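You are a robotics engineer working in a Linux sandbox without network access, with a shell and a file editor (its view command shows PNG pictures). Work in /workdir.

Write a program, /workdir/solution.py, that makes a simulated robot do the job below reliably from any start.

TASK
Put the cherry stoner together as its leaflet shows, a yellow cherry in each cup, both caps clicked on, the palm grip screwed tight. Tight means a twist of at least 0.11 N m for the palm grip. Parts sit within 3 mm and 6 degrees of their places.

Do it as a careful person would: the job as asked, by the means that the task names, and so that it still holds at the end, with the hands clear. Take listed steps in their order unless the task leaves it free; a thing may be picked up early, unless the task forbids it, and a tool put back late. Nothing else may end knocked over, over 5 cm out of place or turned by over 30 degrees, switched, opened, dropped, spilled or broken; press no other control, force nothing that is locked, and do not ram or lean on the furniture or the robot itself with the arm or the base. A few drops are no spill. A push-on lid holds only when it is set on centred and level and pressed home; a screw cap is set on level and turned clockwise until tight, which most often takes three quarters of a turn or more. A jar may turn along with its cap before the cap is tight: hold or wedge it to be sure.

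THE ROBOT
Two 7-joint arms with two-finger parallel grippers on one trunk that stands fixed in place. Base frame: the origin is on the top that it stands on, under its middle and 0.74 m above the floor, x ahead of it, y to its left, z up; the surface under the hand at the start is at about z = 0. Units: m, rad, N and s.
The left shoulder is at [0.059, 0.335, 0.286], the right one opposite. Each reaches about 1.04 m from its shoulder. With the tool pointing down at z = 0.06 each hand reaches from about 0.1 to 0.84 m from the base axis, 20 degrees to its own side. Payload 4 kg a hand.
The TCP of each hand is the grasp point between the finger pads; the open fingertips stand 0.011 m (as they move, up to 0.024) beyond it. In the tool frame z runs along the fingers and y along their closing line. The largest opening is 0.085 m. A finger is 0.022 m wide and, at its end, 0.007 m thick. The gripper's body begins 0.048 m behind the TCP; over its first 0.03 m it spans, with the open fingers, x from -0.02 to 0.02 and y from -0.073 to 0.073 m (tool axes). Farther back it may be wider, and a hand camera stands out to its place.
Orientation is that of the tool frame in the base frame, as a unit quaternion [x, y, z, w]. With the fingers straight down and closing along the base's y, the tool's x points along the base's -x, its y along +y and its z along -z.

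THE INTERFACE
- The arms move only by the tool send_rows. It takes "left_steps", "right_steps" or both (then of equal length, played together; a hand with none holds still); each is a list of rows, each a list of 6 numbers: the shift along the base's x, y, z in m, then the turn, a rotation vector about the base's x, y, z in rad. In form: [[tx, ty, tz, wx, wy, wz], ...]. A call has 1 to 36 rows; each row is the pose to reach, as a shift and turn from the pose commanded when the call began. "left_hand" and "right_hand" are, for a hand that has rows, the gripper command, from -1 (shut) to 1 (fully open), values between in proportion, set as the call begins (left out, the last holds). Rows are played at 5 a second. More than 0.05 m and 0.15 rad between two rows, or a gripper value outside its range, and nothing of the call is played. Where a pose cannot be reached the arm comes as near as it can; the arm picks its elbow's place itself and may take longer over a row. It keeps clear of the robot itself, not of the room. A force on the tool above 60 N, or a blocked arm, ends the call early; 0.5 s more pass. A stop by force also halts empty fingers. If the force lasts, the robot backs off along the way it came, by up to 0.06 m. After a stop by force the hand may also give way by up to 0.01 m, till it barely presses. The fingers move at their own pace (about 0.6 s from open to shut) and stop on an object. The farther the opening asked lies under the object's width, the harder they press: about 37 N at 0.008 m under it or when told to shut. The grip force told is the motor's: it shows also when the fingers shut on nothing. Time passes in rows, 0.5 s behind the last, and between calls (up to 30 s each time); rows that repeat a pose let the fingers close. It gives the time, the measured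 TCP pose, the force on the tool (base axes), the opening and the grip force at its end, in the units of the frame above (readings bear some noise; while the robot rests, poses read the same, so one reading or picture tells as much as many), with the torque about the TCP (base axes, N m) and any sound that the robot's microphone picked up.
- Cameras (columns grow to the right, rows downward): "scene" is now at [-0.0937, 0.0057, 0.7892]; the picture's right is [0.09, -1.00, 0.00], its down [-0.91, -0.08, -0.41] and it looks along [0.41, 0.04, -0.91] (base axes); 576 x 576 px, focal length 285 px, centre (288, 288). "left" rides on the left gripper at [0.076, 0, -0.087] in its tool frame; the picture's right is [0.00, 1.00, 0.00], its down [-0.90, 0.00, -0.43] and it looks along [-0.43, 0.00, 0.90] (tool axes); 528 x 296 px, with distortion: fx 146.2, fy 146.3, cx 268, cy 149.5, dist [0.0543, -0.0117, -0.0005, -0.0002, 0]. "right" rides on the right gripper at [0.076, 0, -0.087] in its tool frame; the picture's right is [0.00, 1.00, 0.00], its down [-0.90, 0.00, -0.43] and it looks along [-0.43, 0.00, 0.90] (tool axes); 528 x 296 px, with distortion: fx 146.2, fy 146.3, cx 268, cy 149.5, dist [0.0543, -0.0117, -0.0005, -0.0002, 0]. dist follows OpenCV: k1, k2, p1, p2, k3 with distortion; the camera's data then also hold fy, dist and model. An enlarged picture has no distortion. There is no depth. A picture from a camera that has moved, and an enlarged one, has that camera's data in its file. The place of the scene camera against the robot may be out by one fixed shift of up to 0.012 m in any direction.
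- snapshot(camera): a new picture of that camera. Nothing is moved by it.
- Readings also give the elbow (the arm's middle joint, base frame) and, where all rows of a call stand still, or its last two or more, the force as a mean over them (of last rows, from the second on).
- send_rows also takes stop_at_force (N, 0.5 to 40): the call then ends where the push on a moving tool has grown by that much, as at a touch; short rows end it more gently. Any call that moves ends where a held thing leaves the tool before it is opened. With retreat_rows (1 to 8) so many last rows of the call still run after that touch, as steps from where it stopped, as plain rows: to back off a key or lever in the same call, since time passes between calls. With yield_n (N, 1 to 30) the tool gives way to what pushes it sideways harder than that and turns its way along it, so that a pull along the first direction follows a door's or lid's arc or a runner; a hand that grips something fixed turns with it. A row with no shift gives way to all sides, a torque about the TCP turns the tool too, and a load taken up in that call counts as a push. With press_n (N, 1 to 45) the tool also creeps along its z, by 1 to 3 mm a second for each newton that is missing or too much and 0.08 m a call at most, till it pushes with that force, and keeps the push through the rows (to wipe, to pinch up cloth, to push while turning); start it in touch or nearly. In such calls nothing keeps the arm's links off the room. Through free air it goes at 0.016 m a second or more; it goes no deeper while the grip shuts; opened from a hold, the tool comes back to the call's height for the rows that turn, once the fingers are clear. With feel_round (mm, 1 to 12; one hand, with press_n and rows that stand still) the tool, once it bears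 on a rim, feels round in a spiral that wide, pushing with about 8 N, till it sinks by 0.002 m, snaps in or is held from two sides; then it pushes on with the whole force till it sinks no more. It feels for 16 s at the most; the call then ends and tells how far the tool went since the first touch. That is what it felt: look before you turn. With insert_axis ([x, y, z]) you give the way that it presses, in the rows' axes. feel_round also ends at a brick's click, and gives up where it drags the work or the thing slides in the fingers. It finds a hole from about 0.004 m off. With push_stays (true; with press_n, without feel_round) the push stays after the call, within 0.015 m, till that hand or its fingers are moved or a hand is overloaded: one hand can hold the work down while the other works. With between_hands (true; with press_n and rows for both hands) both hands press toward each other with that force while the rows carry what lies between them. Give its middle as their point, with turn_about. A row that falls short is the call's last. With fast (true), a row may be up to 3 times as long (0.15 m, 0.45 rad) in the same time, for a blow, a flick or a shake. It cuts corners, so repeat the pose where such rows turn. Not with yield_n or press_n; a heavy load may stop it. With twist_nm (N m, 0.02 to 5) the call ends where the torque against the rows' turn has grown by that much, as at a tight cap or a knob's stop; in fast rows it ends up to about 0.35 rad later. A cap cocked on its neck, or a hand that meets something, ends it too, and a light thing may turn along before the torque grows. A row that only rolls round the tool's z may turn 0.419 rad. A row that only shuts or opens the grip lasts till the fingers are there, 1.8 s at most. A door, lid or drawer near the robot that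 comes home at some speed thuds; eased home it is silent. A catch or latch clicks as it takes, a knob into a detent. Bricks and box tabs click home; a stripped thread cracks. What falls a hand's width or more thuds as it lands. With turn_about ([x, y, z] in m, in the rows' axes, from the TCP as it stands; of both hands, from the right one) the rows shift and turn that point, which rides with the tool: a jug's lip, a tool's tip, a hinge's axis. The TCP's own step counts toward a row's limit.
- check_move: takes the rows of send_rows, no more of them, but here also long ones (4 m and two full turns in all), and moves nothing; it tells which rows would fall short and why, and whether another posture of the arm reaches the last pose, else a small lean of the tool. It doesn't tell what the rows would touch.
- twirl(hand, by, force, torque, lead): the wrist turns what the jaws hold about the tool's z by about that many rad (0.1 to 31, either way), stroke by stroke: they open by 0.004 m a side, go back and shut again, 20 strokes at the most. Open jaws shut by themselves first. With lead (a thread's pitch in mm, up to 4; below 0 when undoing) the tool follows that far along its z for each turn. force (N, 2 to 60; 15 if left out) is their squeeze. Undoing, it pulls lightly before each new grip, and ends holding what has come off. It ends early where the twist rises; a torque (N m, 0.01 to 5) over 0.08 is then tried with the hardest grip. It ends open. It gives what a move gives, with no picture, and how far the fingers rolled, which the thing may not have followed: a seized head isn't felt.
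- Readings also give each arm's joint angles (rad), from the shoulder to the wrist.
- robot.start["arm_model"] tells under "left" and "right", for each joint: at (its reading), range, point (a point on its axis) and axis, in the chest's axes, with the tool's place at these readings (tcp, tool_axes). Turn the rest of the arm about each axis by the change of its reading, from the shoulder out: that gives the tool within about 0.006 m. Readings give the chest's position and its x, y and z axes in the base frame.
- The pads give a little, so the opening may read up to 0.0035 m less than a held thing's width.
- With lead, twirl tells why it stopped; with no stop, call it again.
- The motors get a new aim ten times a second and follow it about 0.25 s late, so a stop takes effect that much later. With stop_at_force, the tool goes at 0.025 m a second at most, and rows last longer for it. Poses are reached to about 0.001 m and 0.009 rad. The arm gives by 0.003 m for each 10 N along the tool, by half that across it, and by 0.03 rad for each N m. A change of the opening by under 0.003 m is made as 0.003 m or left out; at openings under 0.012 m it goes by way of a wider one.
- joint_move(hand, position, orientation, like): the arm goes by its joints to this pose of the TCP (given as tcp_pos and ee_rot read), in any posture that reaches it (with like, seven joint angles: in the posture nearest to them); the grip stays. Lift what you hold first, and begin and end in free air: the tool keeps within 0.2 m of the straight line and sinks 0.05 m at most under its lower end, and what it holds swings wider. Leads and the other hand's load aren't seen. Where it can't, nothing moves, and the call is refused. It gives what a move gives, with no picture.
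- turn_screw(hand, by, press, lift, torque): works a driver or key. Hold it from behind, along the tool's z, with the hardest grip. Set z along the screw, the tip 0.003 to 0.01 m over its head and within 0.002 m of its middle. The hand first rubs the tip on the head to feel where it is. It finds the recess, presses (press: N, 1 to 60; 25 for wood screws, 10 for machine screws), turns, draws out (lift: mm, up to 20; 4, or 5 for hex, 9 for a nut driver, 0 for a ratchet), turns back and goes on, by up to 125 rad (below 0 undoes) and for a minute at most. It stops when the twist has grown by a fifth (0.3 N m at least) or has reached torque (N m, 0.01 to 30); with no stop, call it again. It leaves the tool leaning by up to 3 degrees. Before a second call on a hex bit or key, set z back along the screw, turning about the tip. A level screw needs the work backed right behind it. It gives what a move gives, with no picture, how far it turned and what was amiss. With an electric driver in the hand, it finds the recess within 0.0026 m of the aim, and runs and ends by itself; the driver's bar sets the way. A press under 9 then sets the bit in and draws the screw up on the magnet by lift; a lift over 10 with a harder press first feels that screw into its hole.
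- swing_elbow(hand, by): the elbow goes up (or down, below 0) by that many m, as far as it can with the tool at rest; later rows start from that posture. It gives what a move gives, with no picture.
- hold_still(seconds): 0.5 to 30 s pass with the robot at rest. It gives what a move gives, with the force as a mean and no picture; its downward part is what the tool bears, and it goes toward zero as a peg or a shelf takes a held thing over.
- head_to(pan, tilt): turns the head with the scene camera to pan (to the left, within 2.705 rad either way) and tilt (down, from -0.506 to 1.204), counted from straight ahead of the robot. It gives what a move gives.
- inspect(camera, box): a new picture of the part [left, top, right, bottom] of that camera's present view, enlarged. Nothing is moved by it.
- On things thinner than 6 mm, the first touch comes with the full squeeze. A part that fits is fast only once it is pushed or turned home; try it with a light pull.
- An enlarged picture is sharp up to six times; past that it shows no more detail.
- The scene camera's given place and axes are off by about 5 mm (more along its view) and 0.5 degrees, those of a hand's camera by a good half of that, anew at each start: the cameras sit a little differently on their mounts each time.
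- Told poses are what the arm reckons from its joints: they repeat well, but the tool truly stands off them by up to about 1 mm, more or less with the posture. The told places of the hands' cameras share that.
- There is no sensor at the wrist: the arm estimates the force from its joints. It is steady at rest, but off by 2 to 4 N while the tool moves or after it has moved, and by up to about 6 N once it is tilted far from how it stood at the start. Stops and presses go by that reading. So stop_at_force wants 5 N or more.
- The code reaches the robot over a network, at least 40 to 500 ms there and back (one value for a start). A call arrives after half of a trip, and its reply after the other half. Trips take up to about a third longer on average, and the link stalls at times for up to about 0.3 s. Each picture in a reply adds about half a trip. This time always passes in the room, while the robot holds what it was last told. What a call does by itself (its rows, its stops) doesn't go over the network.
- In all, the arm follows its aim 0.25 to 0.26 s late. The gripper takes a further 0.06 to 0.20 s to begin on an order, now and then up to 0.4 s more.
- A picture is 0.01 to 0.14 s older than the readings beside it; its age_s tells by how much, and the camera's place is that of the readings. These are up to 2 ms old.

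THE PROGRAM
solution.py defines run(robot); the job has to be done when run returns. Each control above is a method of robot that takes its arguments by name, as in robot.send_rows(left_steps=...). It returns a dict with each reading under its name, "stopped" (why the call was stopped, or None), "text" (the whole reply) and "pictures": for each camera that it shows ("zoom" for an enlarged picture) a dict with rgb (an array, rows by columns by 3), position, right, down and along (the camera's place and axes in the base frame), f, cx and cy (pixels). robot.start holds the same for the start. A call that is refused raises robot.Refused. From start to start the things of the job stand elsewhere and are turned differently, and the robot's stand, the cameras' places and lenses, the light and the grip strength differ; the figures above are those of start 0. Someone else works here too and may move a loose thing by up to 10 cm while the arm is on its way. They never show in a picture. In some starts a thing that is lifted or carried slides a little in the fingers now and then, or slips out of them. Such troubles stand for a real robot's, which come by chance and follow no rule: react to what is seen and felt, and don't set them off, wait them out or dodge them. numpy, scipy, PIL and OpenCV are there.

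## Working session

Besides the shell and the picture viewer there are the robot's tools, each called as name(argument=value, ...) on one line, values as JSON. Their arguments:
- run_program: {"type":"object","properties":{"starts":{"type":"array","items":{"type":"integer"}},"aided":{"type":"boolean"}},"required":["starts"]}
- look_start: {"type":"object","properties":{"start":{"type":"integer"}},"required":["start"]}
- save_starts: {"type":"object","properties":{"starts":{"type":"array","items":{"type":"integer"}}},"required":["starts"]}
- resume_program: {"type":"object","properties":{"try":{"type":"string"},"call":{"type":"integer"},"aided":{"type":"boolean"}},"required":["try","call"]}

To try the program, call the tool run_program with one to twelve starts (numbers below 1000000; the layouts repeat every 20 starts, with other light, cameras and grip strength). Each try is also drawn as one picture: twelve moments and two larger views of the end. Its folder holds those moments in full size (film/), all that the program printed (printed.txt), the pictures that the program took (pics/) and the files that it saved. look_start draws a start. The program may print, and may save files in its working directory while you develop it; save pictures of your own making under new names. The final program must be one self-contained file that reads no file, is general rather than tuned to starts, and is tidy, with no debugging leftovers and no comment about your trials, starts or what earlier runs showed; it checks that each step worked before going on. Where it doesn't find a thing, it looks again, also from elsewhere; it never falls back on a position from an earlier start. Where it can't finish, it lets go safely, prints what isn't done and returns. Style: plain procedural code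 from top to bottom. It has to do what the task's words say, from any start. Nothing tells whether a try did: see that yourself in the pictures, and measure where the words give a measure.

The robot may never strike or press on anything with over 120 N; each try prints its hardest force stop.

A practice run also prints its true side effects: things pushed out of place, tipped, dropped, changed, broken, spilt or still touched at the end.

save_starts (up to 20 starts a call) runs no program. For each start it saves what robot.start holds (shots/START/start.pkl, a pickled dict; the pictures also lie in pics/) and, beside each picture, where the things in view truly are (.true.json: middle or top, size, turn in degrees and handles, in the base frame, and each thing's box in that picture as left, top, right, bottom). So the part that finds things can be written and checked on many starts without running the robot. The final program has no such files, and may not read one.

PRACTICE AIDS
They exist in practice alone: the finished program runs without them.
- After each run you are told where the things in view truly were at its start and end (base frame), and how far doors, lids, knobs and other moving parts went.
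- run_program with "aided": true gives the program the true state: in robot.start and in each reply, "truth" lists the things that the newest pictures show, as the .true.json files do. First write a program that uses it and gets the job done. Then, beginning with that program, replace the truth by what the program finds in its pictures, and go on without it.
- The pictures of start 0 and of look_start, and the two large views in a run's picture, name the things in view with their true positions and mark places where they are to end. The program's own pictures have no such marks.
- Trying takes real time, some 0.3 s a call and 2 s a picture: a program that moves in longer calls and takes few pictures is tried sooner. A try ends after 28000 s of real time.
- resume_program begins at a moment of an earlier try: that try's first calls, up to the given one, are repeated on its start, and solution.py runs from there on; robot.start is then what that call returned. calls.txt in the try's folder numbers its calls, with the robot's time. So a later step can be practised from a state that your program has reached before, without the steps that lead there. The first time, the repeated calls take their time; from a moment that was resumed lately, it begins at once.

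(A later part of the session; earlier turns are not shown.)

```bash
cd /workdir && cat src/10_head.py src/20_arm.py src/25_shapes.py src/27_parts.py
```

```text
"""Puts the cherry stoner together: tray, cup plate, cherries, springs, punch bar, caps, palm grip.

Lengths are in metres and poses are 4x4 matrices in the robot's base frame. A part's own frame has
its origin in the middle of its underside, z up and, for a long part, x along it.
"""
import copy
import itertools
from contextlib import suppress
from types import SimpleNamespace

import cv2
import numpy as np
from scipy import ndimage
from scipy.optimize import least_squares
from scipy.spatial import ConvexHull
from scipy.spatial.transform import Rotation

HANDS = ("left", "right")
SIDE = {"left": 1, "right": -1}
OTHER = {"left": "right", "right": "left"}
UP = np.array([0.0, 0.0, 1.0])

# The arms: shoulder of the left one, link lengths, joint limits, and the hand camera's mount.
SHOULDER = np.array([0.06, 0.33, 0.286])
UPPER_ARM, FOREARM, WRIST_TO_TCP = 0.421, 0.3144, 0.3095
JOINT_LIMITS = np.array([3.054, 2.199, 3.054, 2.531, 3.054, 2.042, 3.054])
CAMERA_IN_TOOL = np.array([[0.0, -0.9021, -0.4315, 0.076],
                           [1.0, 0.0, 0.0, 0.0],
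                           [0.0, -0.4315, 0.9021, -0.087],
                           [0.0, 0.0, 0.0, 1.0]])

# What the program knows at any moment.
S = SimpleNamespace()


class Setback(Exception):
    """A step did not work out; the caller may try it again."""


# ---------------------------------------------------------------- poses

def shift(x=0.0, y=0.0, z=0.0):
    pose = np.eye(4)
    pose[:3, 3] = x, y, z
    return pose


def turn(x=0.0, y=0.0, z=0.0):
    """The pose that turns by a rotation vector."""
    pose = np.eye(4)
    pose[:3, :3] = cv2.Rodrigues(np.array([x, y, z], float))[0]
    return pose


def flat_pose(x, y, z=0.0, yaw=0.0):
    return shift(x, y, z) @ turn(z=yaw)


def tool_pose(place, yaw=0.0, lean=0.0):
    """Fingers down; at yaw 0 the camera faces the robot, and a positive lean raises it."""
    return shift(*place) @ turn(z=yaw) @ turn(y=np.pi + lean)


def inverse(pose):
    return np.linalg.inv(pose)


def apply(pose, points):
    return np.asarray(points, float) @ pose[:3, :3].T + pose[:3, 3]


def rotation_between(first, second):
    return Rotation.from_matrix(second[:3, :3] @ first[:3, :3].T).as_rotvec()


def distance(first, second):
    return np.linalg.norm(first[:3, 3] - second[:3, 3])


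def yaw_of(pose):
    return np.arctan2(pose[1, 0], pose[0, 0])


def unit(vectors):
    return vectors / np.maximum(np.linalg.norm(vectors, axis=-1, keepdims=True), 1e-12)


# ---------------------------------------------------------------- kinematics

def zyz_angles(frames):
    return (np.arctan2(frames[..., 1, 2], frames[..., 0, 2]),
            np.arccos(np.clip(frames[..., 2, 2], -1, 1)),
            np.arctan2(frames[..., 2, 1], -frames[..., 2, 0]))


def postures(hand, poses, swivel=0.35):
    """Approximate joint angles for tool poses, with the elbow swung outward from straight up."""
    mirror = np.diag([1.0, SIDE[hand], 1.0, 1.0])
    poses = mirror @ np.asarray(poses) @ mirror
    span = poses[..., :3, 3] - WRIST_TO_TCP * poses[..., :3, 2] - SHOULDER
    length = np.linalg.norm(span, axis=-1, keepdims=True)
    along = span / length
    outward = unit(np.cross(UP, along))
    height = np.cos(swivel) * np.cross(along, outward) + np.sin(swivel) * outward
    cosine = np.clip((UPPER_ARM**2 + length**2 - FOREARM**2) / (2 * UPPER_ARM * length), -1, 1)
    upper = cosine * along + np.sqrt(1 - cosine**2) * height
    fore = unit(span - UPPER_ARM * upper)
    hinge = np.cross(height, along)
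    q1, q2, q3 = zyz_angles(np.stack([np.cross(hinge, upper), hinge, upper], -1))
    q4 = np.arccos(np.clip((upper * fore).sum(-1), -1, 1))
    wrist = np.stack([np.cross(hinge, fore), hinge, fore], -2) @ poses[..., :3, :3]
    q5, q6, q7 = zyz_angles(wrist)
    return np.stack([-q1, q2, q3, q4, q5, q6, (q7 + 2 * np.pi) % (2 * np.pi) - np.pi], -1)


def strain(hand, poses):
    """How awkward tool poses are for an arm: 0 when easy, infinite when out of reach."""
    angles = postures(hand, poses)
    room = JOINT_LIMITS - np.abs(angles)
    room[..., [0, 2]] = 1.0
    room[..., 3] = np.minimum(room[..., 3] + 0.02, angles[..., 3] - 0.45)
    room[..., 6] -= 0.25
    cost = (np.clip(1 - room / 0.45, 0, None)**2).sum(-1)
    return np.where(room.min(-1) > 0.04, cost, np.inf)


def shoulder_place(hand):
    return SHOULDER[:2] * [1, SIDE[hand]]


def glide(hand, first, second, fine=1):
    """Poses a row apart from one pose to the next.

    The tool rolls the way that the wrist has room for, and a long move bends round the shoulder.
    """
    axis = np.cross(first[:3, 2], second[:3, 2])
    swing = unit(axis) * np.arctan2(np.linalg.norm(axis), first[:3, 2] @ second[:3, 2])
    roll = yaw_of(inverse(turn(*swing) @ first) @ second)
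    far = distance(first, second) > 0.15
    if abs(roll) > 0.8 or far:
        here = distance(first, tool(hand)) < 0.005 and np.linalg.norm(rotation_between(first, tool(hand))) < 0.05
        begin = joints(hand)[6] if here else postures(hand, first)[6]
        wanted = SIDE[hand] * (postures(hand, second)[6] - begin)
        roll += 2 * np.pi * np.round((wanted - roll) / (2 * np.pi))
    line = np.linspace(first[:3, 3], second[:3, 3], 21)
    if far:
        spokes = line[:, :2] - shoulder_place(hand)
        radii = np.linalg.norm(spokes, axis=1, keepdims=True)
        line[:, :2] += unit(spokes) * np.clip(min(radii[0, 0], radii[-1, 0], 0.44) - radii, 0, None)
    length = 20 * np.linalg.norm(np.diff(line, axis=0), axis=1).max()
    count = fine * int(np.ceil(max(length / 0.047, np.hypot(roll, np.linalg.norm(swing)) / 0.14, 1)))
    poses = []
    for part in np.arange(1, count + 1) / count:
        pose = turn(*swing * part) @ first @ turn(z=roll * part)
        pose[:3, 3] = [np.interp(20 * part, range(21), line[:, axis]) for axis in range(3)]
        poses.append(pose)
    return poses


def trace(hand, stops):
    return [pose for pair in zip(stops, stops[1:]) for pose in glide(hand, *pair)]


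# ---------------------------------------------------------------- moving

def command(name, **arguments):
    try:
        reply = getattr(S.robot, name)(**arguments)
    except S.robot.Refused as refusal:
        raise Setback(f"the robot refused a call ({refusal})") from refusal
    if "left_tcp_pos" in reply:
        S.reading = reply
        S.sounds += str(reply.get("heard"))
    return reply


def tool(hand):
    place, spin = S.reading_offset[hand]
    pose = shift(*place + S.reading[hand + "_tcp_pos"])
    pose[:3, :3] = (Rotation.from_rotvec(spin) * Rotation.from_quat(S.reading[hand + "_ee_rot"])).as_matrix()
    return pose


def joints(hand):
    return np.array(S.reading[hand + "_joint angles"])


def opening(hand):
    return S.reading[hand + "_finger_gap"]


def tip_depth(gap):
    """How far the fingertips stand beyond the TCP."""
    return 0.024 - 0.013 * ((gap - 0.01) / 0.075)**2


def rows_for(hand, poses):
    aim = S.aim[hand]
    return [np.r_[pose[:3, 3] - aim[:3, 3], rotation_between(aim, pose)].tolist() for pose in poses]


def forget_aim(hand):
    """The commanded pose is not told; after a stop it is taken from the readings again."""
    S.aim[hand], S.aim_count[hand] = tool(hand), 1


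def settle_aim(hand, pose):
    """Averages the readings of free moves into the commanded pose."""
    if distance(pose, tool(hand)) > 0.002:
        forget_aim(hand)
        return
    S.aim_count[hand] += 1
    share = 1 / S.aim_count[hand]
    aim = turn(*share * rotation_between(pose, tool(hand))) @ pose
    aim[:3, 3] = pose[:3, 3] + share * (tool(hand)[:3, 3] - pose[:3, 3])
    S.aim[hand] = aim


def play(paths, gap=None, **options):
    """Plays a list of poses for each given hand; tells whether all of them arrived."""
    count = max(len(poses) for poses in paths.values())
    paths = {hand: poses + poses[-1:] * (count - len(poses)) for hand, poses in paths.items()}
    for begin in range(0, count, 36):
        arguments = {hand + "_steps": rows_for(hand, poses[begin:begin + 36]) for hand, poses in paths.items()}
        if gap is not None:
            arguments.update({hand + "_hand": float(np.clip(gap / 0.0425 - 1, -1, 1)) for hand in paths})
        reply = command("send_rows", **arguments, **options)
        short = any("out of reach" in key for key in reply)
        for hand, poses in paths.items():
            if short or reply["stopped"] or "press_n" in options:
                forget_aim(hand)
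            else:
                settle_aim(hand, poses[begin:begin + 36][-1])
        if short or reply["stopped"]:
            return False
    return True


def move(hand, *stops, **options):
    return play({hand: trace(hand, [S.aim[hand], *stops])}, **options)


def set_gap(hand, gap):
    play({hand: [S.aim[hand]]}, gap=gap)


def jump(hand, pose):
    """Goes by the joints to a pose high above the table, into the arm's usual posture."""
    try:
        command("joint_move", hand=hand, position=pose[:3, 3].tolist(),
                orientation=Rotation.from_matrix(pose[:3, :3]).as_quat().tolist(),
                like=postures(hand, pose).tolist())
    except Setback:
        return False
    forget_aim(hand)
    return distance(pose, tool(hand)) < 0.005


# ---------------------------------------------------------------- shapes

def block(x, y, z):
    """The corners of a box, from its spans in mm."""
    return np.array(list(itertools.product(x, y, z))) / 1000


def ring(radius, z, x=0.0, count=24):
    angles = np.arange(count) * 2 * np.pi / count
    return np.column_stack([x + radius * np.cos(angles), radius * np.sin(angles), np.full(count, z)]) / 1000


def rod(radius, z, x=0.0):
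    return np.vstack([ring(radius, height, x) for height in z])


def ball(radius):
    return np.vstack([ring(radius * np.sin(angle), radius * (1 - np.cos(angle)))
                      for angle in np.linspace(0, np.pi, 13)])


def limb(first, second, radius):
    """A rod between two points of the base frame."""
    along = unit(second - first)
    across = unit(np.cross(along, [0.9, 0.3, 0.1]))
    circle = ring(1000 * radius, 0, count=12) @ [across, np.cross(along, across), along]
    return np.vstack([first + circle, second + circle])


def skin(pieces, spacing):
    """Points spread over the surfaces of convex pieces."""
    points = []
    for piece in pieces:
        for corners in piece[ConvexHull(piece).simplices]:
            count = int(np.linalg.norm(corners - np.roll(corners, 1, 0), axis=1).max() / spacing) + 1
            i, j = np.tril_indices(count + 1)
            points.append(np.column_stack([count - i, i - j, j]) / count @ corners)
    points = np.vstack(points)
    return points[np.unique((points / (0.7 * spacing)).round(), axis=0, return_index=True)[1]]


def gripper_blocks(gap):
    """The gripper and the wrist, in the tool frame."""
    half, tip = 500 * gap, 1000 * tip_depth(gap)
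    fingers = [block((-wide, wide), (side * half, side * (half + thick)), (back, tip - front))
               for wide, thick, front, back in ((11, 7, 0, tip - 38), (11, 13.5, 6.5, tip - 40),
                                                (14, 22, 35, tip - 46), (18, 35, 43, -50))
               for side in (-1, 1)]
    return fingers + [block((-20, 20), (-75, 75), (-103, -48)), block((-47, 47), (-47, 47), (-350, -103)),
                      block((-56, -30), (-16, 16), (-125, -84)), block((55, 100), (-22, 22), (-125, -84)),
                      block((0, 88), (-46, 46), (-220, -125))]


TRUNK = [rod(50, (0, 95)), block((-35, 75), (-26, 26), (93, 119)), block((-45, 22), (-24, 24), (119, 500))]
TRUNK += [rod(50, (0, 340)) + [SHOULDER[0], side * SHOULDER[1], 0] for side in (-1, 1)]


def arm_pieces(hand):
    """An arm as it stands now, without its gripper."""
    elbow = np.array(S.reading[hand + "_elbow"])
    wrist = apply(tool(hand), [0, 0, -WRIST_TO_TCP])
    return [limb(SHOULDER * [1, SIDE[hand], 1], elbow, 0.075), limb(elbow, wrist, 0.06)]


# ---------------------------------------------------------------- the things on the table

PARTS = {"tray": 1, "plate": 1, "bar": 1, "palm grip": 1, "cap": 2, "cherry": 6, "spring": 2}
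LONG = ("tray", "plate", "bar")
FASTENED = ("cap", "palm grip")
POSTS = (-116, 116)
CUPS = (-80, -48, -16, 16, 48, 80)
PUNCHES = [rod(2.5, (0, 30), x) for x in CUPS]
GRIP_HEAD = np.vstack([ring(11, 15), rod(20, (20, 28.5)), ring(16, 31), ring(8, 34)])
CAP_FACES = [rod(8.4, (0.5, 19))]

# Each kind of thing as convex pieces.
SOLIDS = {
    "base": [block((-135, 135), (-45, 45), (0, 17))]
    + [rod(radius, span, x) for x in POSTS for radius, span in ((9.5, (17, 44)), (4, (44, 136)))]
    + [block((end * 55, end * 101), (-28, 28), (17, 23)) for end in (-1, 1)],
    "tray": [block((-97, 97), (-24, 24), (0, 24))],
    "plate": [block((-130, 130), (-19, 19), (0, 10))],
    "cherry": [ball(12)],
    "spring": [rod(7, (0, 56))],
    "bar": [block((-130, 130), (-12, 12), (30, 42)), rod(3, (42, 54))] + PUNCHES,
    "cap": [rod(9, (0, 20))],
    "palm grip": [GRIP_HEAD, rod(11, (0, 15))],
    "cherry holder": [block((-75, 75), (-50, 50), (0, 13))],
    "spring holder": [block((-50, 50), (-25, 25), (0, 12))] + [rod(4, (12, 32), x) for x in (-20, 20)],
    "bar holder": [block((-110, 110), (-22, 22), (0, 4))]
    + [block((end * 94, end * 108), (-22, 22), (4, 46)) for end in (-1, 1)],
    "hidden bar holder": [block((-150, 150), (-22, 22), (0, 4))]
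    + [block((end * 55, end * 150), (-22, 22), (4, 46)) for end in (-1, 1)],
    "leaflet": [np.vstack([block((-210, 210), (4, -188), (0,)), block((-210, 210), (-92,), (265,))])],
}
SKINS = {kind: skin(pieces, 0.014 if kind == "leaflet" else 0.005) for kind, pieces in SOLIDS.items()}


def sight(kind, look, least, faces, holes=(), rest=np.eye(4), turns=0, floors=(0.0,), pinch=None):
    """How a kind of thing shows in one of its resting poses, and how it is taken from there.

    The outlines of its faces and holes are matched against the look of its material, and count from the
    least merit on. It is sought through so many half turns, on floors of the given heights. The pinch
    gives, in mm, the width, the height at which it is held, how far the tips reach below that, and the
    places along it where it may be held, best first.
    """
    return SimpleNamespace(kind=kind, look=look, least=least, faces=faces, holes=list(holes), rest=rest,
                           turns=turns, floors=floors, pinch=pinch, upright=rest[2, 2] > 0.9)


RAISED = (0.0, 0.011)
ALONG = (0, 8, -8, 16, -16, 26, -26, 48, -48, 75, -75)
SIGHTS = [
    sight("base", "grey", 1.25, [block((-135, 135), (-45, 45), (14.5,))], turns=1),
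    sight("leaflet", "white", 0.8, [block((-210, 210), (-4, 4), (0,))], turns=1),
    sight("cherry holder", "beech", 1.0, [block((-75, 75), (-50, 50), (13,))], turns=1),
    sight("spring holder", "beech", 1.0, [block((-50, 50), (-25, 25), (12,))], turns=1),
    sight("bar holder", "beech", 0.75, [block((-108, 108), (-22, 22), (4,))] + SOLIDS["bar holder"][1:], turns=1),
    sight("tray", "red", 0.9, SOLIDS["tray"], turns=1, floors=(0.0, 0.017), pinch=(48, 14, 8, ALONG)),
    sight("plate", "white", 1.1, [block((-130, 130), (-19, 19), (10,))],
          [ring(7.7, 10, x) for x in CUPS] + [ring(4.5, 10, x) for x in POSTS], turns=1, pinch=(38, 6, 4, ALONG)),
    sight("bar", "grey", 1.0, [block((-130, 130), (-12, 12), (42,))], [ring(4.7, 42, x) for x in POSTS],
          turns=1, floors=(0.01,), pinch=(24, 36, 8, ALONG)),
    sight("bar", "grey", 0.8, [block((-130, 130), (12,), (30, 42))] + PUNCHES,
          rest=shift(0, 0.036, 0.012) @ turn(x=np.pi / 2), turns=2, floors=(0.0, 0.01), pinch=(12, 12, 7, (32, -32))),
    sight("palm grip", "black", 1.1, SOLIDS["palm grip"], floors=RAISED, pinch=(40, 23, 7, (0,))),
    sight("palm grip", "black", 1.1, SOLIDS["palm grip"], rest=shift(-0.019, 0, 0.01) @ turn(y=1.1), turns=2,
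          floors=RAISED, pinch=(40, 21, 8, (2,))),
    sight("palm grip", "black", 1.1, SOLIDS["palm grip"], rest=shift(z=0.034) @ turn(y=np.pi), floors=RAISED,
          pinch=(40, 11, 7, (0,))),
    sight("cap", "red", 1.05, CAP_FACES, floors=RAISED, pinch=(18, 13, 7, (0, 5, -5))),
    sight("cap", "red", 1.05, CAP_FACES, rest=shift(-0.01, 0, 0.009) @ turn(y=np.pi / 2), turns=2, floors=RAISED,
          pinch=(18, 9, 6, (4.5,))),
    sight("cap", "red", 1.05, CAP_FACES, rest=shift(z=0.02) @ turn(y=np.pi), floors=RAISED, pinch=(18, 13, 6, (3, -3))),
    sight("cherry", "fruit", 0.6, SOLIDS["cherry"], floors=RAISED, pinch=(24, 12, 6, (0, 5, -5))),
    sight("spring", "wire", 0.9, SOLIDS["spring"], floors=RAISED, pinch=(14, 45, 12, (0, 5, -5))),
    sight("spring", "wire", 0.95, SOLIDS["spring"], rest=shift(-0.028, 0, 0.007) @ turn(y=np.pi / 2), turns=1,
          floors=RAISED, pinch=(14, 7, 5, (15,))),
]
UPRIGHT = {seen.kind: seen for seen in SIGHTS if seen.upright}
LYING = {seen.kind: seen for seen in SIGHTS if abs(seen.rest[2, 2]) < 0.9}

# A lying part with no room beside it is pinched from any side, or by its ends.
CRAMPED = {kind: SimpleNamespace(**{**vars(LYING[kind]), **changes}) for kind, changes in (
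    ("cap", dict(turns=0, pinch=(20, 9, 6, (0, 6, -6)))),
    ("palm grip", dict(turns=0, pinch=(39, 19, 8, (0, 6, -6)))),
    ("spring", dict(rest=turn(z=np.pi / 2) @ LYING["spring"].rest, pinch=(56, 7, 5, (0, 6, -6)))))}


def step(kind, x, z, entry, rest=0, force=8):
    """A part's seat on the base (mm), and how it gets there.

    The entry is how far above the seat it first meets what guides it. It is brought down to the rest
    height above the seat, or until it pushes with the force.
    """
    return SimpleNamespace(kind=kind, seat=shift(x / 1000, 0, z / 1000), entry=entry / 1000, rest=rest / 1000,
                           force=force)


STEPS = ([step("tray", 0, 17, 6), step("plate", 0, 44, 92)] + [step("cherry", x, 51, 12, 1, 6) for x in CUPS]
         + [step("spring", x, 54, 82) for x in POSTS] + [step("bar", 0, 80, 26)]
         + [step("cap", x, 123, 13, -10, 20) for x in POSTS] + [step("palm grip", 0, 122, 12, 3, 6)])
```

```bash
cd /workdir && cat dev/res.py | head -30; python3 dev/res.py 042 2>&1 | tail -50 | cut -c1-200
```

```text
# result summary: python3 dev/res.py RUNPREFIX
import re,sys,glob,ast,numpy as np
Z={'tray':[.029],'plate':[.049],'cherry':[.062,.063],'spring':[.082],'bar':[.107],'cap':[.133],'palm grip':[.139]}
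for f in sorted(glob.glob('/workdir/runs/'+sys.argv[1]+'*/log.txt')):
    L=open(f).read().split('\n'); fin=[l for l in L if 'FINAL' in l]
    bad=[]
    if fin:
        T=ast.literal_eval(fin[0][fin[0].index('FINAL')+6:])
        bad=[(k,np.round(np.array(c)*1000).astype(int).tolist(),t) for k,c,t in T if k in Z and (min(abs(c[2]-z) for z in Z[k])>0.0009 or (t>4 and k!='cherry' and not (k=='spring' and t>176)))]
    sb=[re.sub(r'\[(\d+) \d+\] PRINT (Setback: )?(the )?',r'\1:',l) for l in L if 'PRINT' in l]
    print(f.split('/')[-2],'BAD %s'%bad if bad else 'ok',sb,'CRASH' if any('Traceback' in l for l in L) else '')
042_start30000 ok [] 
042_start30001 ok [] 
042_start30002 ok [] 
042_start30003 ok ['58:tray is not where it was.', '222:cherry is not where it was.'] 
042_start30004 ok ['185:cherry is not where it was.'] 
042_start30005 ok [] 
042_start30006 ok ['102:plate is not where it was.', '399:cap has slipped.', '468:cap has slipped.'] 
042_start30015 ok [] 
042_start30016 ok ['79:bar is not where it was.'] 
042_start30017 ok [] 
042_start30018 ok [] 
042_start30019 ok ['300:bar is not where it was.'] 
```

```bash
cd /workdir && cat src/30_pictures.py src/40_finding.py
```

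```text
# ---------------------------------------------------------------- pictures

PIXELS_A_METRE = 2000


def camera_frame(data):
    pose = shift(*data["position"])
    pose[:3, :3] = Rotation.from_matrix(np.column_stack([data["right"], data["down"], data["along"]])).as_matrix()
    return pose


def camera_pose(picture):
    return picture.told @ S.mount[picture.camera]


def project(picture, points):
    local = apply(inverse(camera_pose(picture)), points)
    return local[..., :2] / np.maximum(local[..., 2:], 0.005) * picture.f + picture.centre


def paint(picture, pieces, grow=0):
    """Marks the pixels that these convex pieces cover."""
    mask = np.zeros(picture.rgb.shape[:2], np.uint8)
    for piece in pieces:
        if apply(inverse(camera_pose(picture)), piece)[:, 2].min() > 0.005:
            cv2.fillConvexPoly(mask, cv2.convexHull(project(picture, piece).round().astype(np.int32)), 1)
    return cv2.dilate(mask, np.ones((2 * grow + 1, 2 * grow + 1), np.uint8)) > 0


def develop(picture, robot_pieces):
    """Adds where the robot is not in the way, and brightness and tints as against the wooden top."""
    picture.clear = ~paint(picture, robot_pieces, 4)
    red, green, blue = cv2.split(np.log(cv2.GaussianBlur(picture.rgb.astype(np.float32), (0, 0), 0.8) + 12))
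    tints = np.dstack([green, red - green, green - blue])
    wood = picture.clear & (np.abs(tints - [4.9, 0.27, 0.6]) < [0.8, 0.17, 0.3]).all(-1)
    if wood.mean() > 0.05:
        S.wood[picture.camera] = np.median(tints[wood][::7], axis=0)
    picture.wood = S.wood[picture.camera]
    picture.tints = (tints - picture.wood).astype(np.float32)
    picture.look = None
    return picture


def enlarge(camera, box, depth=np.inf):
    """An enlarged picture; what lies of the robot beyond the depth is mere background."""
    data = command("inspect", camera=camera, box=[int(edge) for edge in box])["pictures"]["zoom"]
    picture = SimpleNamespace(camera=camera, rgb=np.asarray(data["rgb"]), told=camera_frame(data), f=data["f"],
                              centre=np.array([data["cx"], data["cy"]]) - 0.5,
                              tool=tool(camera) if camera in HANDS else None)
    pieces = list(TRUNK)
    for hand in HANDS:
        pieces += arm_pieces(hand) + [apply(tool(hand), piece) for piece in gripper_blocks(opening(hand))]
    view = inverse(picture.told)
    return develop(picture, [piece for piece in pieces if apply(view, piece)[:, 2].min() < depth])


def photograph(camera, points):
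    """A list with one enlarged picture that takes in these points, or none if they are out of view."""
    lens = S.lens[camera]
    told = camera_frame(lens) if camera == "scene" else tool(camera) @ CAMERA_IN_TOOL
    local = apply(inverse(told @ S.mount[camera]), points)
    rays = np.clip(local[:, :2] / np.maximum(local[:, 2:], 0.01), -1.6, 1.6)
    square = (rays**2).sum(1, keepdims=True)
    k1, k2 = lens.get("dist", (0, 0))[:2]
    pixels = rays * (1 + k1 * square + k2 * square**2) * lens["f"] + [lens["cx"], lens["cy"]]
    size = np.array(np.shape(lens["rgb"])[1::-1])
    low, high = np.clip(pixels.min(0), 0, size), np.clip(pixels.max(0) + 1, 0, size)
    if (high - low).min() < 8:
        return []
    span = size * min(1, max(*(high - low) / size, lens["f"] / (PIXELS_A_METRE * max(local[:, 2].mean(), 0.1))))
    low = np.clip((low + high - span) / 2, 0, size - span)
    return [enlarge(camera, [*low, *low + span], local[:, 2].max())]


def without(pictures, things):
    """The pictures with these things blanked out."""
    pieces = [apply(thing.pose, piece) for thing in things for piece in SOLIDS[thing.kind]]
    pictures = [copy.copy(picture) for picture in pictures]
    for picture in pictures:
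        picture.clear = picture.clear & ~paint(picture, pieces, 3)
    return pictures


def grid(low, high, step):
    """A patch of the table: rows run along x, columns along y."""
    low = np.asarray(low[:2], float)
    return SimpleNamespace(low=low, step=step, shape=tuple(((high[:2] - low) / step).astype(int) + 1))


def from_above(picture, image, area, height):
    """What an image holds where the points of a level patch appear in it; 0 outside of it."""
    view = inverse(camera_pose(picture))[:3] @ np.array(
        [[0, area.step, area.low[0]], [area.step, 0, area.low[1]], [0, 0, height], [0, 0, 1]])
    lens = np.array([[picture.f, 0, picture.centre[0]], [0, picture.f, picture.centre[1]], [0, 0, 1]])
    return cv2.warpPerspective(image.astype(np.float32), lens @ view, area.shape[::-1],
                               flags=cv2.INTER_LINEAR | cv2.WARP_INVERSE_MAP)


def ramp(values, zero, one):
    return np.clip((values - zero) / (one - zero), 0, 1)


# ---------------------------------------------------------------- calibration

def align_readings(hand, views):
    """Takes out the steady offset between a tool's readings and the told places of its camera."""
    slopes, gaps = [], []
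    for picture in (view[0] for view in views if view[0].camera == hand):
        pose = picture.told @ inverse(CAMERA_IN_TOOL)
        slopes.append(np.hstack([np.eye(3), pose[:3, :2]]))
        gaps.append(np.column_stack([pose[:3, 3] - picture.tool[:3, 3], rotation_between(picture.tool, pose)]))
    S.reading_offset[hand] = np.linalg.lstsq(np.vstack(slopes), np.vstack(gaps), rcond=None)[0][:3].T
    forget_aim(hand)


def grain_map(pictures, area):
    """The table's grain as seen from one place, and where it is bare wood."""
    grain, bare = np.zeros(area.shape, np.float32), np.zeros(area.shape, bool)
    for picture in pictures:
        wood = picture.clear & (np.abs(picture.tints) < [0.8, 0.1, 0.2]).all(-1)
        light = from_above(picture, picture.tints @ [2, 0, -1], area, 0)
        detail = cv2.GaussianBlur(light, (0, 0), 0.9) - cv2.GaussianBlur(light, (0, 0), 2.6)
        good = (from_above(picture, wood, area, 0) > 0.99) & (np.abs(detail) < 0.09)
        good = cv2.erode(good.astype(np.uint8), np.ones((9, 9), np.uint8)) > 0
        grain[good] = detail[good]
        bare |= good
    return grain, cv2.blur(bare.astype(np.float32), (36, 36)) > 0.93


def match_grain(first, second, area, reach):
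    """Pairs of table points that show the same grain in two maps, with a weight matrix for each."""
    half = 18
    both = first[1] & second[1]
    edge = half + reach
    pairs = []
    for i, j in itertools.product(*(range(edge, size - edge, 28) for size in area.shape)):
        if not both[i, j]:
            continue
        score = cv2.matchTemplate(second[0][i - edge:i + edge, j - edge:j + edge],
                                  first[0][i - half:i + half, j - half:j + half], cv2.TM_CCOEFF_NORMED)
        k, m = np.unravel_index(score.argmax(), score.shape)
        if score[k, m] < 0.55 or not (0 < k < 2 * reach and 0 < m < 2 * reach):
            continue
        top = score[k - 1:k + 2, m - 1:m + 2].astype(float)
        skew = (top[0, 2] + top[2, 0] - top[0, 0] - top[2, 2]) / 4
        sharpness = np.array([[top[:, 1] @ [-1, 2, -1], skew], [skew, top[1] @ [-1, 2, -1]]])
        if np.linalg.eigvalsh(sharpness)[0] > 0.001:
            peak = np.linalg.solve(sharpness, [top[2, 1] - top[0, 1], top[1, 2] - top[1, 0]]) / 2
            spots = np.array([[i, j], [i + k - reach, j + m - reach] + peak]) * area.step + area.low
            pairs.append((*spots, np.linalg.cholesky(np.linalg.inv(np.linalg.inv(sharpness) / 20 + np.eye(2)))))
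    return [np.array(column) for column in zip(*pairs)]


def calibrate(views, area):
    """Corrects how the three cameras sit, so that all views agree on the grain of the table."""
    cameras = list(S.mount)
    spread = np.array([[0.012] * 3 + [0.01] * 3 if camera == "scene" else [0.003] * 3 + [0.005] * 3
                       for camera in cameras]).ravel()

    def mounts(values):
        return {camera: shift(*six[:3]) @ turn(*six[3:]) for camera, six in zip(cameras, values.reshape(-1, 6))}

    def rays(view, spots):
        return apply(inverse(camera_pose(view[0])), np.column_stack([spots, np.zeros(len(spots))]))

    def landing(view, directions, mount):
        pose = view[0].told @ mount[view[0].camera]
        directions = directions @ pose[:3, :3].T
        return pose[:2, 3] - directions[:, :2] * pose[2, 3] / directions[:, 2:]

    def misfit(values, links):
        mount = mounts(values)
        gaps = [np.einsum("ni,nij->nj", landing(a, rays_a, mount) - landing(b, rays_b, mount), weights).ravel()
                for a, rays_a, b, rays_b, weights in links]
        return np.concatenate([1000 * gap for gap in gaps] + [values / spread])

    values = np.zeros(len(spread))
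    for reach in (30, 6, 3):
        maps = [grain_map(view, area) for view in views]
        links = []
        for (a, map_a), (b, map_b) in itertools.combinations(zip(views, maps), 2):
            pairs = match_grain(map_a, map_b, area, reach)
            if pairs:
                links.append((a, rays(a, pairs[0]), b, rays(b, pairs[1]), pairs[2]))
        values = least_squares(misfit, values, args=(links,), loss="soft_l1", f_scale=0.3, x_scale=0.001, max_nfev=30).x
        S.mount = mounts(values)


# ---------------------------------------------------------------- finding things

def likeness(picture, look):
    """How much each pixel looks like a material, from 0 to 1."""
    if look != picture.look:
        light, red, yellow = cv2.split(picture.tints)
        colour = 1 + (red + 0.5 * yellow) / float(picture.wood[1] + 0.5 * picture.wood[2])
        grey = ramp(colour, 0.85, 0.3)
        hue = red - 0.45 * yellow
        scarlet = ramp(hue, 0.3, 0.9)
        if look == "red":
            image = scarlet
        elif look == "grey":
            image = grey * ramp(light, -1.2, -0.7)
        elif look == "white":
            image = grey * ramp(light, -0.4, 0.25)
        elif look == "black":
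            image = np.maximum(ramp(light, -0.45, -1.2) * (1 - scarlet), grey * ramp(light, 0.2, -0.6))
        elif look == "fruit":
            image = ramp(light + 2.9 * red + 0.8 * yellow, 0.15, 0.65) * (1 - scarlet)
        elif look == "wire":
            green = np.ascontiguousarray(picture.rgb[..., 1])
            fine = np.abs(np.log((green + 12.0) / (cv2.medianBlur(green, 9) + 12.0)))
            image = ramp(cv2.blur(np.minimum(fine, 0.3), (5, 5)), 0.04, 0.13) * ramp(cv2.blur(colour, (5, 5)), 1.1, 0.8)
            image = cv2.morphologyEx(image, cv2.MORPH_OPEN, np.ones((5, 5), np.uint8))
        elif look == "wood":
            image = ramp(red, -0.12, -0.06)
        elif look == "beech":
            overexposed = picture.rgb[..., 0] > 240
            hue = hue + overexposed * np.maximum(-red, 0)
            image = ramp(cv2.blur(hue, (3, 3)), -0.02, 0.06) * ramp(hue, 0.2, 0.12) * (1 - grey)
        else:
            image = np.maximum(ramp(np.abs(hue), 0.15, 0.25), ramp(colour, 1.3, 1.5))
            image = np.maximum(image, ramp(light, -0.9, -1.2))
        picture.look, picture.likeness = look, image.astype(np.float32)
    return picture.likeness


def agreed(pictures, look, area, height):
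    """The likeness over a level patch, averaged over the pictures that see it."""
    total = sum(from_above(picture, likeness(picture, look) * picture.clear, area, height) for picture in pictures)
    return total / (0.2 + sum(from_above(picture, picture.clear, area, height) for picture in pictures))


def template(faces, step, lenient):
    """A filter that answers to these faces, seen from above, standing out from their surroundings.

    A lenient one does not mind surroundings that look much the same, as they do in a patch of sunlight.
    """
    half = int(np.linalg.norm(np.vstack(faces)[:, :2], axis=1).max() / step) + 6
    mask = np.zeros((2 * half + 1, 2 * half + 1), np.uint8)
    for face in faces:
        corners = (16 * (face[:, 1::-1] / step + half)).round().astype(np.int32)
        cv2.fillConvexPoly(mask, cv2.convexHull(corners), 1, shift=4)
    gaps = cv2.distanceTransform(1 - mask, cv2.DIST_L2, 3)
    margin = (gaps > 1.5) & (gaps < 4.5)
    return (mask / mask.sum() - (1.0 if lenient else 1.4) * margin / margin.sum()).astype(np.float32)


def propose(seen, pictures, area, floors, lenient):
    """Likely poses of a thing within a patch of the table, each with its score."""
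    levels = {}
    for face in seen.faces:
        face = apply(seen.rest, face)
        for offset in (-0.02, 0, 0.02) if np.ptp(face[:, 2]) > 0.05 else (0,):
            levels.setdefault(round(face[:, 2].mean() + offset, 3), []).append(face)
    steps = int(seen.turns * max(8, np.abs(seen.faces[0]).max() / 0.0025))
    best, choice = np.zeros(area.shape, np.float32), np.zeros(area.shape + (2,))
    for floor in floors or seen.floors:
        maps = {height: agreed(pictures, seen.look, area, floor + height) for height in levels}
        for yaw in np.linspace(0, seen.turns * np.pi, max(steps, 1), endpoint=False):
            score = np.mean([cv2.filter2D(maps[height], -1,
                                          template([apply(turn(z=yaw), face) for face in faces], area.step, lenient))
                             for height, faces in levels.items()], axis=0)
            choice[score > best] = floor, yaw
            best = np.maximum(best, score)
    return [(best[i, j], flat_pose(*area.low + area.step * np.array([i, j]), *choice[i, j]) @ seen.rest)
            for i, j in np.argwhere((best == ndimage.maximum_filter(best, 9)) & (best > 0.08))]


def rim(picture, piece, spacing):
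    """Points along the outline that a convex piece shows in a picture, and the way outward at each."""
    eye = camera_pose(picture)
    order = cv2.convexHull(project(picture, piece).astype(np.float32), returnPoints=False)[:, 0]
    corners = piece[np.r_[order, order[0]]]
    sides = np.diff(corners, axis=0)
    lengths = np.linalg.norm(np.cross(sides, unit(corners[1:] - eye[:3, 3])), axis=1) + 1e-9
    ends = np.cumsum(lengths)
    steps = np.arange(spacing / 2, ends[-1], spacing)
    side = np.searchsorted(ends, steps)
    points = corners[side + 1] - sides[side] * ((ends[side] - steps) / lengths[side])[:, None]
    normals = unit(np.cross(sides[side], points - eye[:3, 3]))
    return points, normals * np.sign((normals * (points - piece.mean(0))).sum(1, keepdims=True))


def sample(picture, image, points):
    pixels = np.clip(project(picture, points), -1e4, 1e4).astype(np.float32)
    return cv2.remap(image, pixels, None, cv2.INTER_LINEAR)


def marked(picture, mask, points):
    return sample(picture, mask.view(np.uint8), points[None])[0] > 0


def edges(picture, seen, pose, frame, spread, reach):
    """Looks across a thing's expected outline for the true one, as far as its pose leaves room for.

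    Gives a row for each point of the outline: how it moves outward with shifts and turns about the
    frame, how far out the edge lies, the edge's strength, and its distance from the camera.
    """
    eye = camera_pose(picture)
    rims = []
    for index, piece in enumerate(seen.faces + seen.holes):
        piece = apply(pose, piece)
        if apply(inverse(eye), piece)[:, 2].min() > 0.005:
            points, normals = rim(picture, piece, 0.002)
            rims.append(np.hstack([points, normals if index < len(seen.faces) else -normals]))
    rims = np.vstack(rims + [np.zeros((1, 6))])
    rims = rims[marked(picture, picture.clear, rims[:, :3])]
    if len(seen.faces) > 1 and len(rims):
        whole = paint(picture, [apply(pose, face) for face in seen.faces])
        rims = rims[~marked(picture, whole, rims[:, :3] + 0.002 * rims[:, 3:])]
    if len(rims) < 4:
        return np.zeros((0, 9))
    points, normals = rims[:, :3], rims[:, 3:]
    slopes = np.hstack([normals @ frame[:3, :3], np.cross(points - frame[:3, 3], normals) @ frame[:3, :3]])
    ranges = np.linalg.norm(points - eye[:3, 3], axis=1, keepdims=True)
    reach = np.minimum(reach, 0.0018 + 2 * np.linalg.norm(slopes * spread, axis=1, keepdims=True))
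    offsets = np.linspace(-1, 1, 25) * reach
    stride = np.maximum(1.2 * ranges / picture.f, reach / 12)
    inner, outer = (points[:, None] + normals[:, None] * (offsets + way * stride)[..., None] for way in (-1, 1))
    strength = np.linalg.norm(sample(picture, picture.tints, inner) - sample(picture, picture.tints, outer), axis=2)
    strength = 0.3 * np.tanh(strength / 0.3)
    image = likeness(picture, seen.look)
    strength += np.maximum(sample(picture, image, inner) - sample(picture, image, outer), -0.1)
    strength *= np.exp(-0.5 * (offsets / reach)**2) * (sample(picture, picture.clear.view(np.uint8), outer) > 0)
    top = strength.max(1, keepdims=True)
    peak = np.take_along_axis(offsets, strength.argmax(1)[:, None], 1)
    weights = np.maximum(strength - 0.6 * top, 1e-9) * (np.abs(offsets - peak) < reach / 3)
    return np.column_stack([slopes, (weights * offsets).sum(1) / weights.sum(1), np.maximum(top, 0), ranges])


def fit(seen, pose, pictures, frame, spread, reaches=(0.006, 0.004, 0.003, 0.002, 0.002)):
    """Shifts and turns a pose about a frame until the thing's outline lies on the edges in the pictures.

    The spread tells how far it may be off along and about each axis of the frame. Also tells how
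    well the outline then matches, from 0 to 1.
    """
    prior = np.diag(np.r_[np.maximum(spread, 1e-6), 0.0005]**-2)
    values = np.zeros(7)
    start = inverse(frame) @ pose
    for reach in reaches:
        found = [edges(picture, seen, pose, frame, spread, reach) for picture in pictures]
        rows = np.vstack(found + [np.zeros((0, 9))])
        slopes, (offsets, strengths, ranges) = np.column_stack([rows[:, :6], np.ones(len(rows))]), rows[:, 6:].T
        wanted = offsets + slopes[:, :6] @ values[:6]
        trust = ramp(strengths, 0.05, 0.4) / (5 * (0.0003 + 0.0007 * ranges)**2)
        for _ in range(4):
            weights = trust / (1 + ((wanted - slopes @ values) / (reach / 4))**2)
            values = np.linalg.solve(slopes.T * weights @ slopes + prior, slopes.T * weights @ wanted)
        pose = frame @ shift(*values[:3]) @ turn(*values[3:6]) @ start
    if not len(rows):
        return pose, 0.0
    hits = (np.abs(wanted - slopes @ values) < 0.001) * ramp(strengths, 0.15, 0.5)
    eyes = np.repeat([picture.told[:3, 3] for picture in pictures], [len(part) for part in found], axis=0)
    views = np.unique(eyes.round(2), axis=0, return_inverse=True)[1].ravel()
    shares = np.bincount(views, hits) / (np.bincount(views) + 8)
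    return pose, (np.sort(shares)[-3:].mean() + hits.sum() / (len(hits) + 8)) / 2


def boxes_round(pieces):
    """The middles and half sizes of the boxes round these pieces."""
    lows, highs = np.array([(piece.min(0), piece.max(0)) for piece in pieces]).transpose(1, 0, 2)
    return (lows + highs) / 2, (highs - lows) / 2


def least_gap(boxes, points):
    """How near the points come to the boxes; below 0 inside."""
    excess = np.abs(points.T[:, None] - boxes[0].T[..., None]) - boxes[1].T[..., None]
    deepest = excess.max(0).min()
    return deepest if deepest < 0 else np.sqrt((np.maximum(excess, 0)**2).sum(0).min())


def resting_as(seen, pose):
    """A thing on the table; its step is set once it is mounted, and it is fast once it needs no more work."""
    return SimpleNamespace(kind=seen.kind, seen=seen, pose=pose, step=None, fast=False, moves=0)


def middle(thing):
    return apply(thing.pose, SOLIDS[thing.kind][0].mean(0))


def resting_frame(thing):
    """A frame in the middle of a thing that is level when the thing rests as in its sight."""
    frame = thing.pose @ inverse(thing.seen.rest)
    frame[:3, 3] = middle(thing)
    return frame


def taken(points, things):
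    """Whether any of these points lies within one of the things, or among the clutter."""
    return (any(least_gap(boxes_round(SOLIDS[thing.kind]), apply(inverse(thing.pose), points)) < 0
                for thing in things)
            or np.any(np.linalg.norm(S.clutter - points.mean(0)[:2], axis=1) < 0.012))


def core(kind, pose):
    """Points well inside a thing."""
    piece = apply(pose, SOLIDS[kind][0])
    return np.vstack([piece.mean(0), 0.4 * piece.mean(0) + 0.6 * piece])


def displacement(kind, first, second):
    """How far apart two poses of a thing are, at its farthest corner."""
    corners = SOLIDS[kind][0]
    return np.linalg.norm(apply(first, corners) - apply(second, corners), axis=1).max()


def floor_under(place, known):
    """The height of the flat top that lies under a point."""
    tops = [apply(thing.pose, SOLIDS[thing.kind][0])[:, 2].max() for thing in known
            if thing.kind in ("base", "plate", "cherry holder", "spring holder", "bar holder")
            and least_gap(boxes_round(SOLIDS[thing.kind][:1]), apply(inverse(thing.pose), [place]) * [1, 1, 0]) < 0.001]
    return max([top for top in tops if top < place[2]], default=0.0)


def pin_down(seen, pose, pictures, known):
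    """A thing with its pose refined from a rough one, and with how well it matches the pictures.

    It is taken to rest level on what lies under it, unless a part matches clearly better otherwise.
    """
    thing = resting_as(seen, pose)
    pictures = [picture for picture in pictures
                if marked(picture, picture.clear, apply(pose, SKINS[seen.kind][::5])).any()]
    spin = (seen.turns > 0) * (0.3 if seen.kind in FASTENED else 0.1)
    tilts = [0.03 * (seen.kind == "plate" or seen is LYING["bar"]), 0.03 * (seen.kind in LONG)]
    thing.pose, thing.match = fit(seen, pose, pictures, resting_frame(thing), [0.005] * 3 + tilts + [spin])
    upright = thing.pose @ inverse(seen.rest)
    floor = floor_under(middle(thing), known)
    level = flat_pose(*upright[:2, 3], floor, yaw_of(upright)) @ seen.rest
    aloft = seen.kind in PARTS and displacement(seen.kind, level, thing.pose) > 0.007
    sink = 0.002 * (seen.kind == "cherry" and floor > 0)
    level, match = fit(seen, level, pictures, shift(*middle(thing)), [0.005, 0.005, sink, 0, 0, spin],
                       (0.004, 0.002, 0.002))
    if not aloft or match > thing.match - 0.08:
        thing.pose, thing.match = level, match
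    return thing


def bore_evidence(pose, pictures):
    """How well a cap's pose agrees with the dark bore showing at its open end, and not at the other."""
    evidence, weight = 0.0, 0.3
    for picture, (z, sign) in itertools.product(pictures, ((0, 1), (19, -1))):
        points = apply(pose, np.vstack([ring(1.5, z, count=8), ring(7, z, count=8)]))
        facing = sign * unit(points[0] - picture.told[:3, 3]) @ pose[:3, 2]
        if facing > 0.3 and marked(picture, picture.clear, points).all():
            redness = sample(picture, picture.tints, points[None])[0] @ [1, 1, 0]
            evidence += facing * sign * (ramp(redness[8:].mean() - redness[:8].mean(), 0.1, 0.5) - 0.5)
            weight += facing
    return evidence / weight


def pitched(seen, pose, pitch):
    """A resting pose with one end raised."""
    frame = pose @ inverse(seen.rest)
    frame[2, 3] = max(frame[2, 3], 0.11 * abs(pitch))
    return frame @ turn(y=pitch) @ seen.rest


def guesses(kind, count, pictures, area, known, floors, lenient):
    """The likeliest ways in which a kind of thing rests, as score, sight and pose.

    A long part is also tried with either end raised. A stubby part is sought as a blob, and then
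    tried in all of its resting poses.
    """
    def likeliest(seen):
        proposals = sorted(propose(seen, pictures, area, floors, lenient), key=lambda proposal: -proposal[0])
        return itertools.islice((pair for pair in proposals if not taken(core(kind, pair[1]), known)), count)

    sights = [seen for seen in SIGHTS if seen.kind == kind]
    if kind not in FASTENED:
        return [(score, seen, pitched(seen, pose, pitch))
                for seen in sights for rank, (score, pose) in enumerate(likeliest(seen))
                for pitch in ((0, -0.12, 0.12) if kind in LONG and rank < 2 else (0,))]
    blob = sight(kind, sights[0].look, 0, [ball(sights[0].pinch[0] / 2 - 1)], floors=RAISED)
    return [(score, seen, pose @ turn(z=yaw) @ seen.rest) for score, pose in likeliest(blob)
            for seen in sights for yaw in np.arange(8 if seen.turns else 1) * np.pi / 4]


def search(kind, count, pictures, area, known, floors=None, lenient=False):
    """Up to so many things of a kind that the pictures show within a patch, besides the known ones."""
    candidates = []
    for score, seen, pose in guesses(kind, count + (12 if lenient else 4), pictures, area, known, floors, lenient):
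        thing = pin_down(seen, pose, pictures, known)
        if kind in FASTENED and thing.match > 0.5:
            thing = pin_down(seen, thing.pose, pictures, known)
        thing.merit = thing.match + score + (0.5 * bore_evidence(thing.pose, pictures) if kind == "cap" else 0)
        candidates.append(thing)
    found = []
    for thing in sorted(candidates, key=lambda thing: -thing.merit):
        if thing.merit > thing.seen.least - 0.15 * lenient and not taken(core(kind, thing.pose), known + found):
            found.append(thing)
    return found[:count]


def find_wall(pictures, area):
    """How far ahead the wooden top ends."""
    rows = np.flatnonzero((agreed(pictures, "wood", area, 0) > 0.5).sum(1) * area.step > 0.2)
    return area.low[0] + area.step * (rows[-1] if len(rows) else area.shape[0])


def find_clutter(pictures, area, known):
    """Spots where something else stands that is tall and not of wood."""
    pictures = without(pictures, known)
    solid = np.min([agreed(pictures, "gaudy", area, height) for height in (0.02, 0.045, 0.07)], axis=0)
    solid = ndimage.binary_dilation(ndimage.binary_erosion(solid > 0.7, iterations=4), iterations=9)
    return np.argwhere(solid[::5, ::5]) * 5 * area.step + area.low
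```

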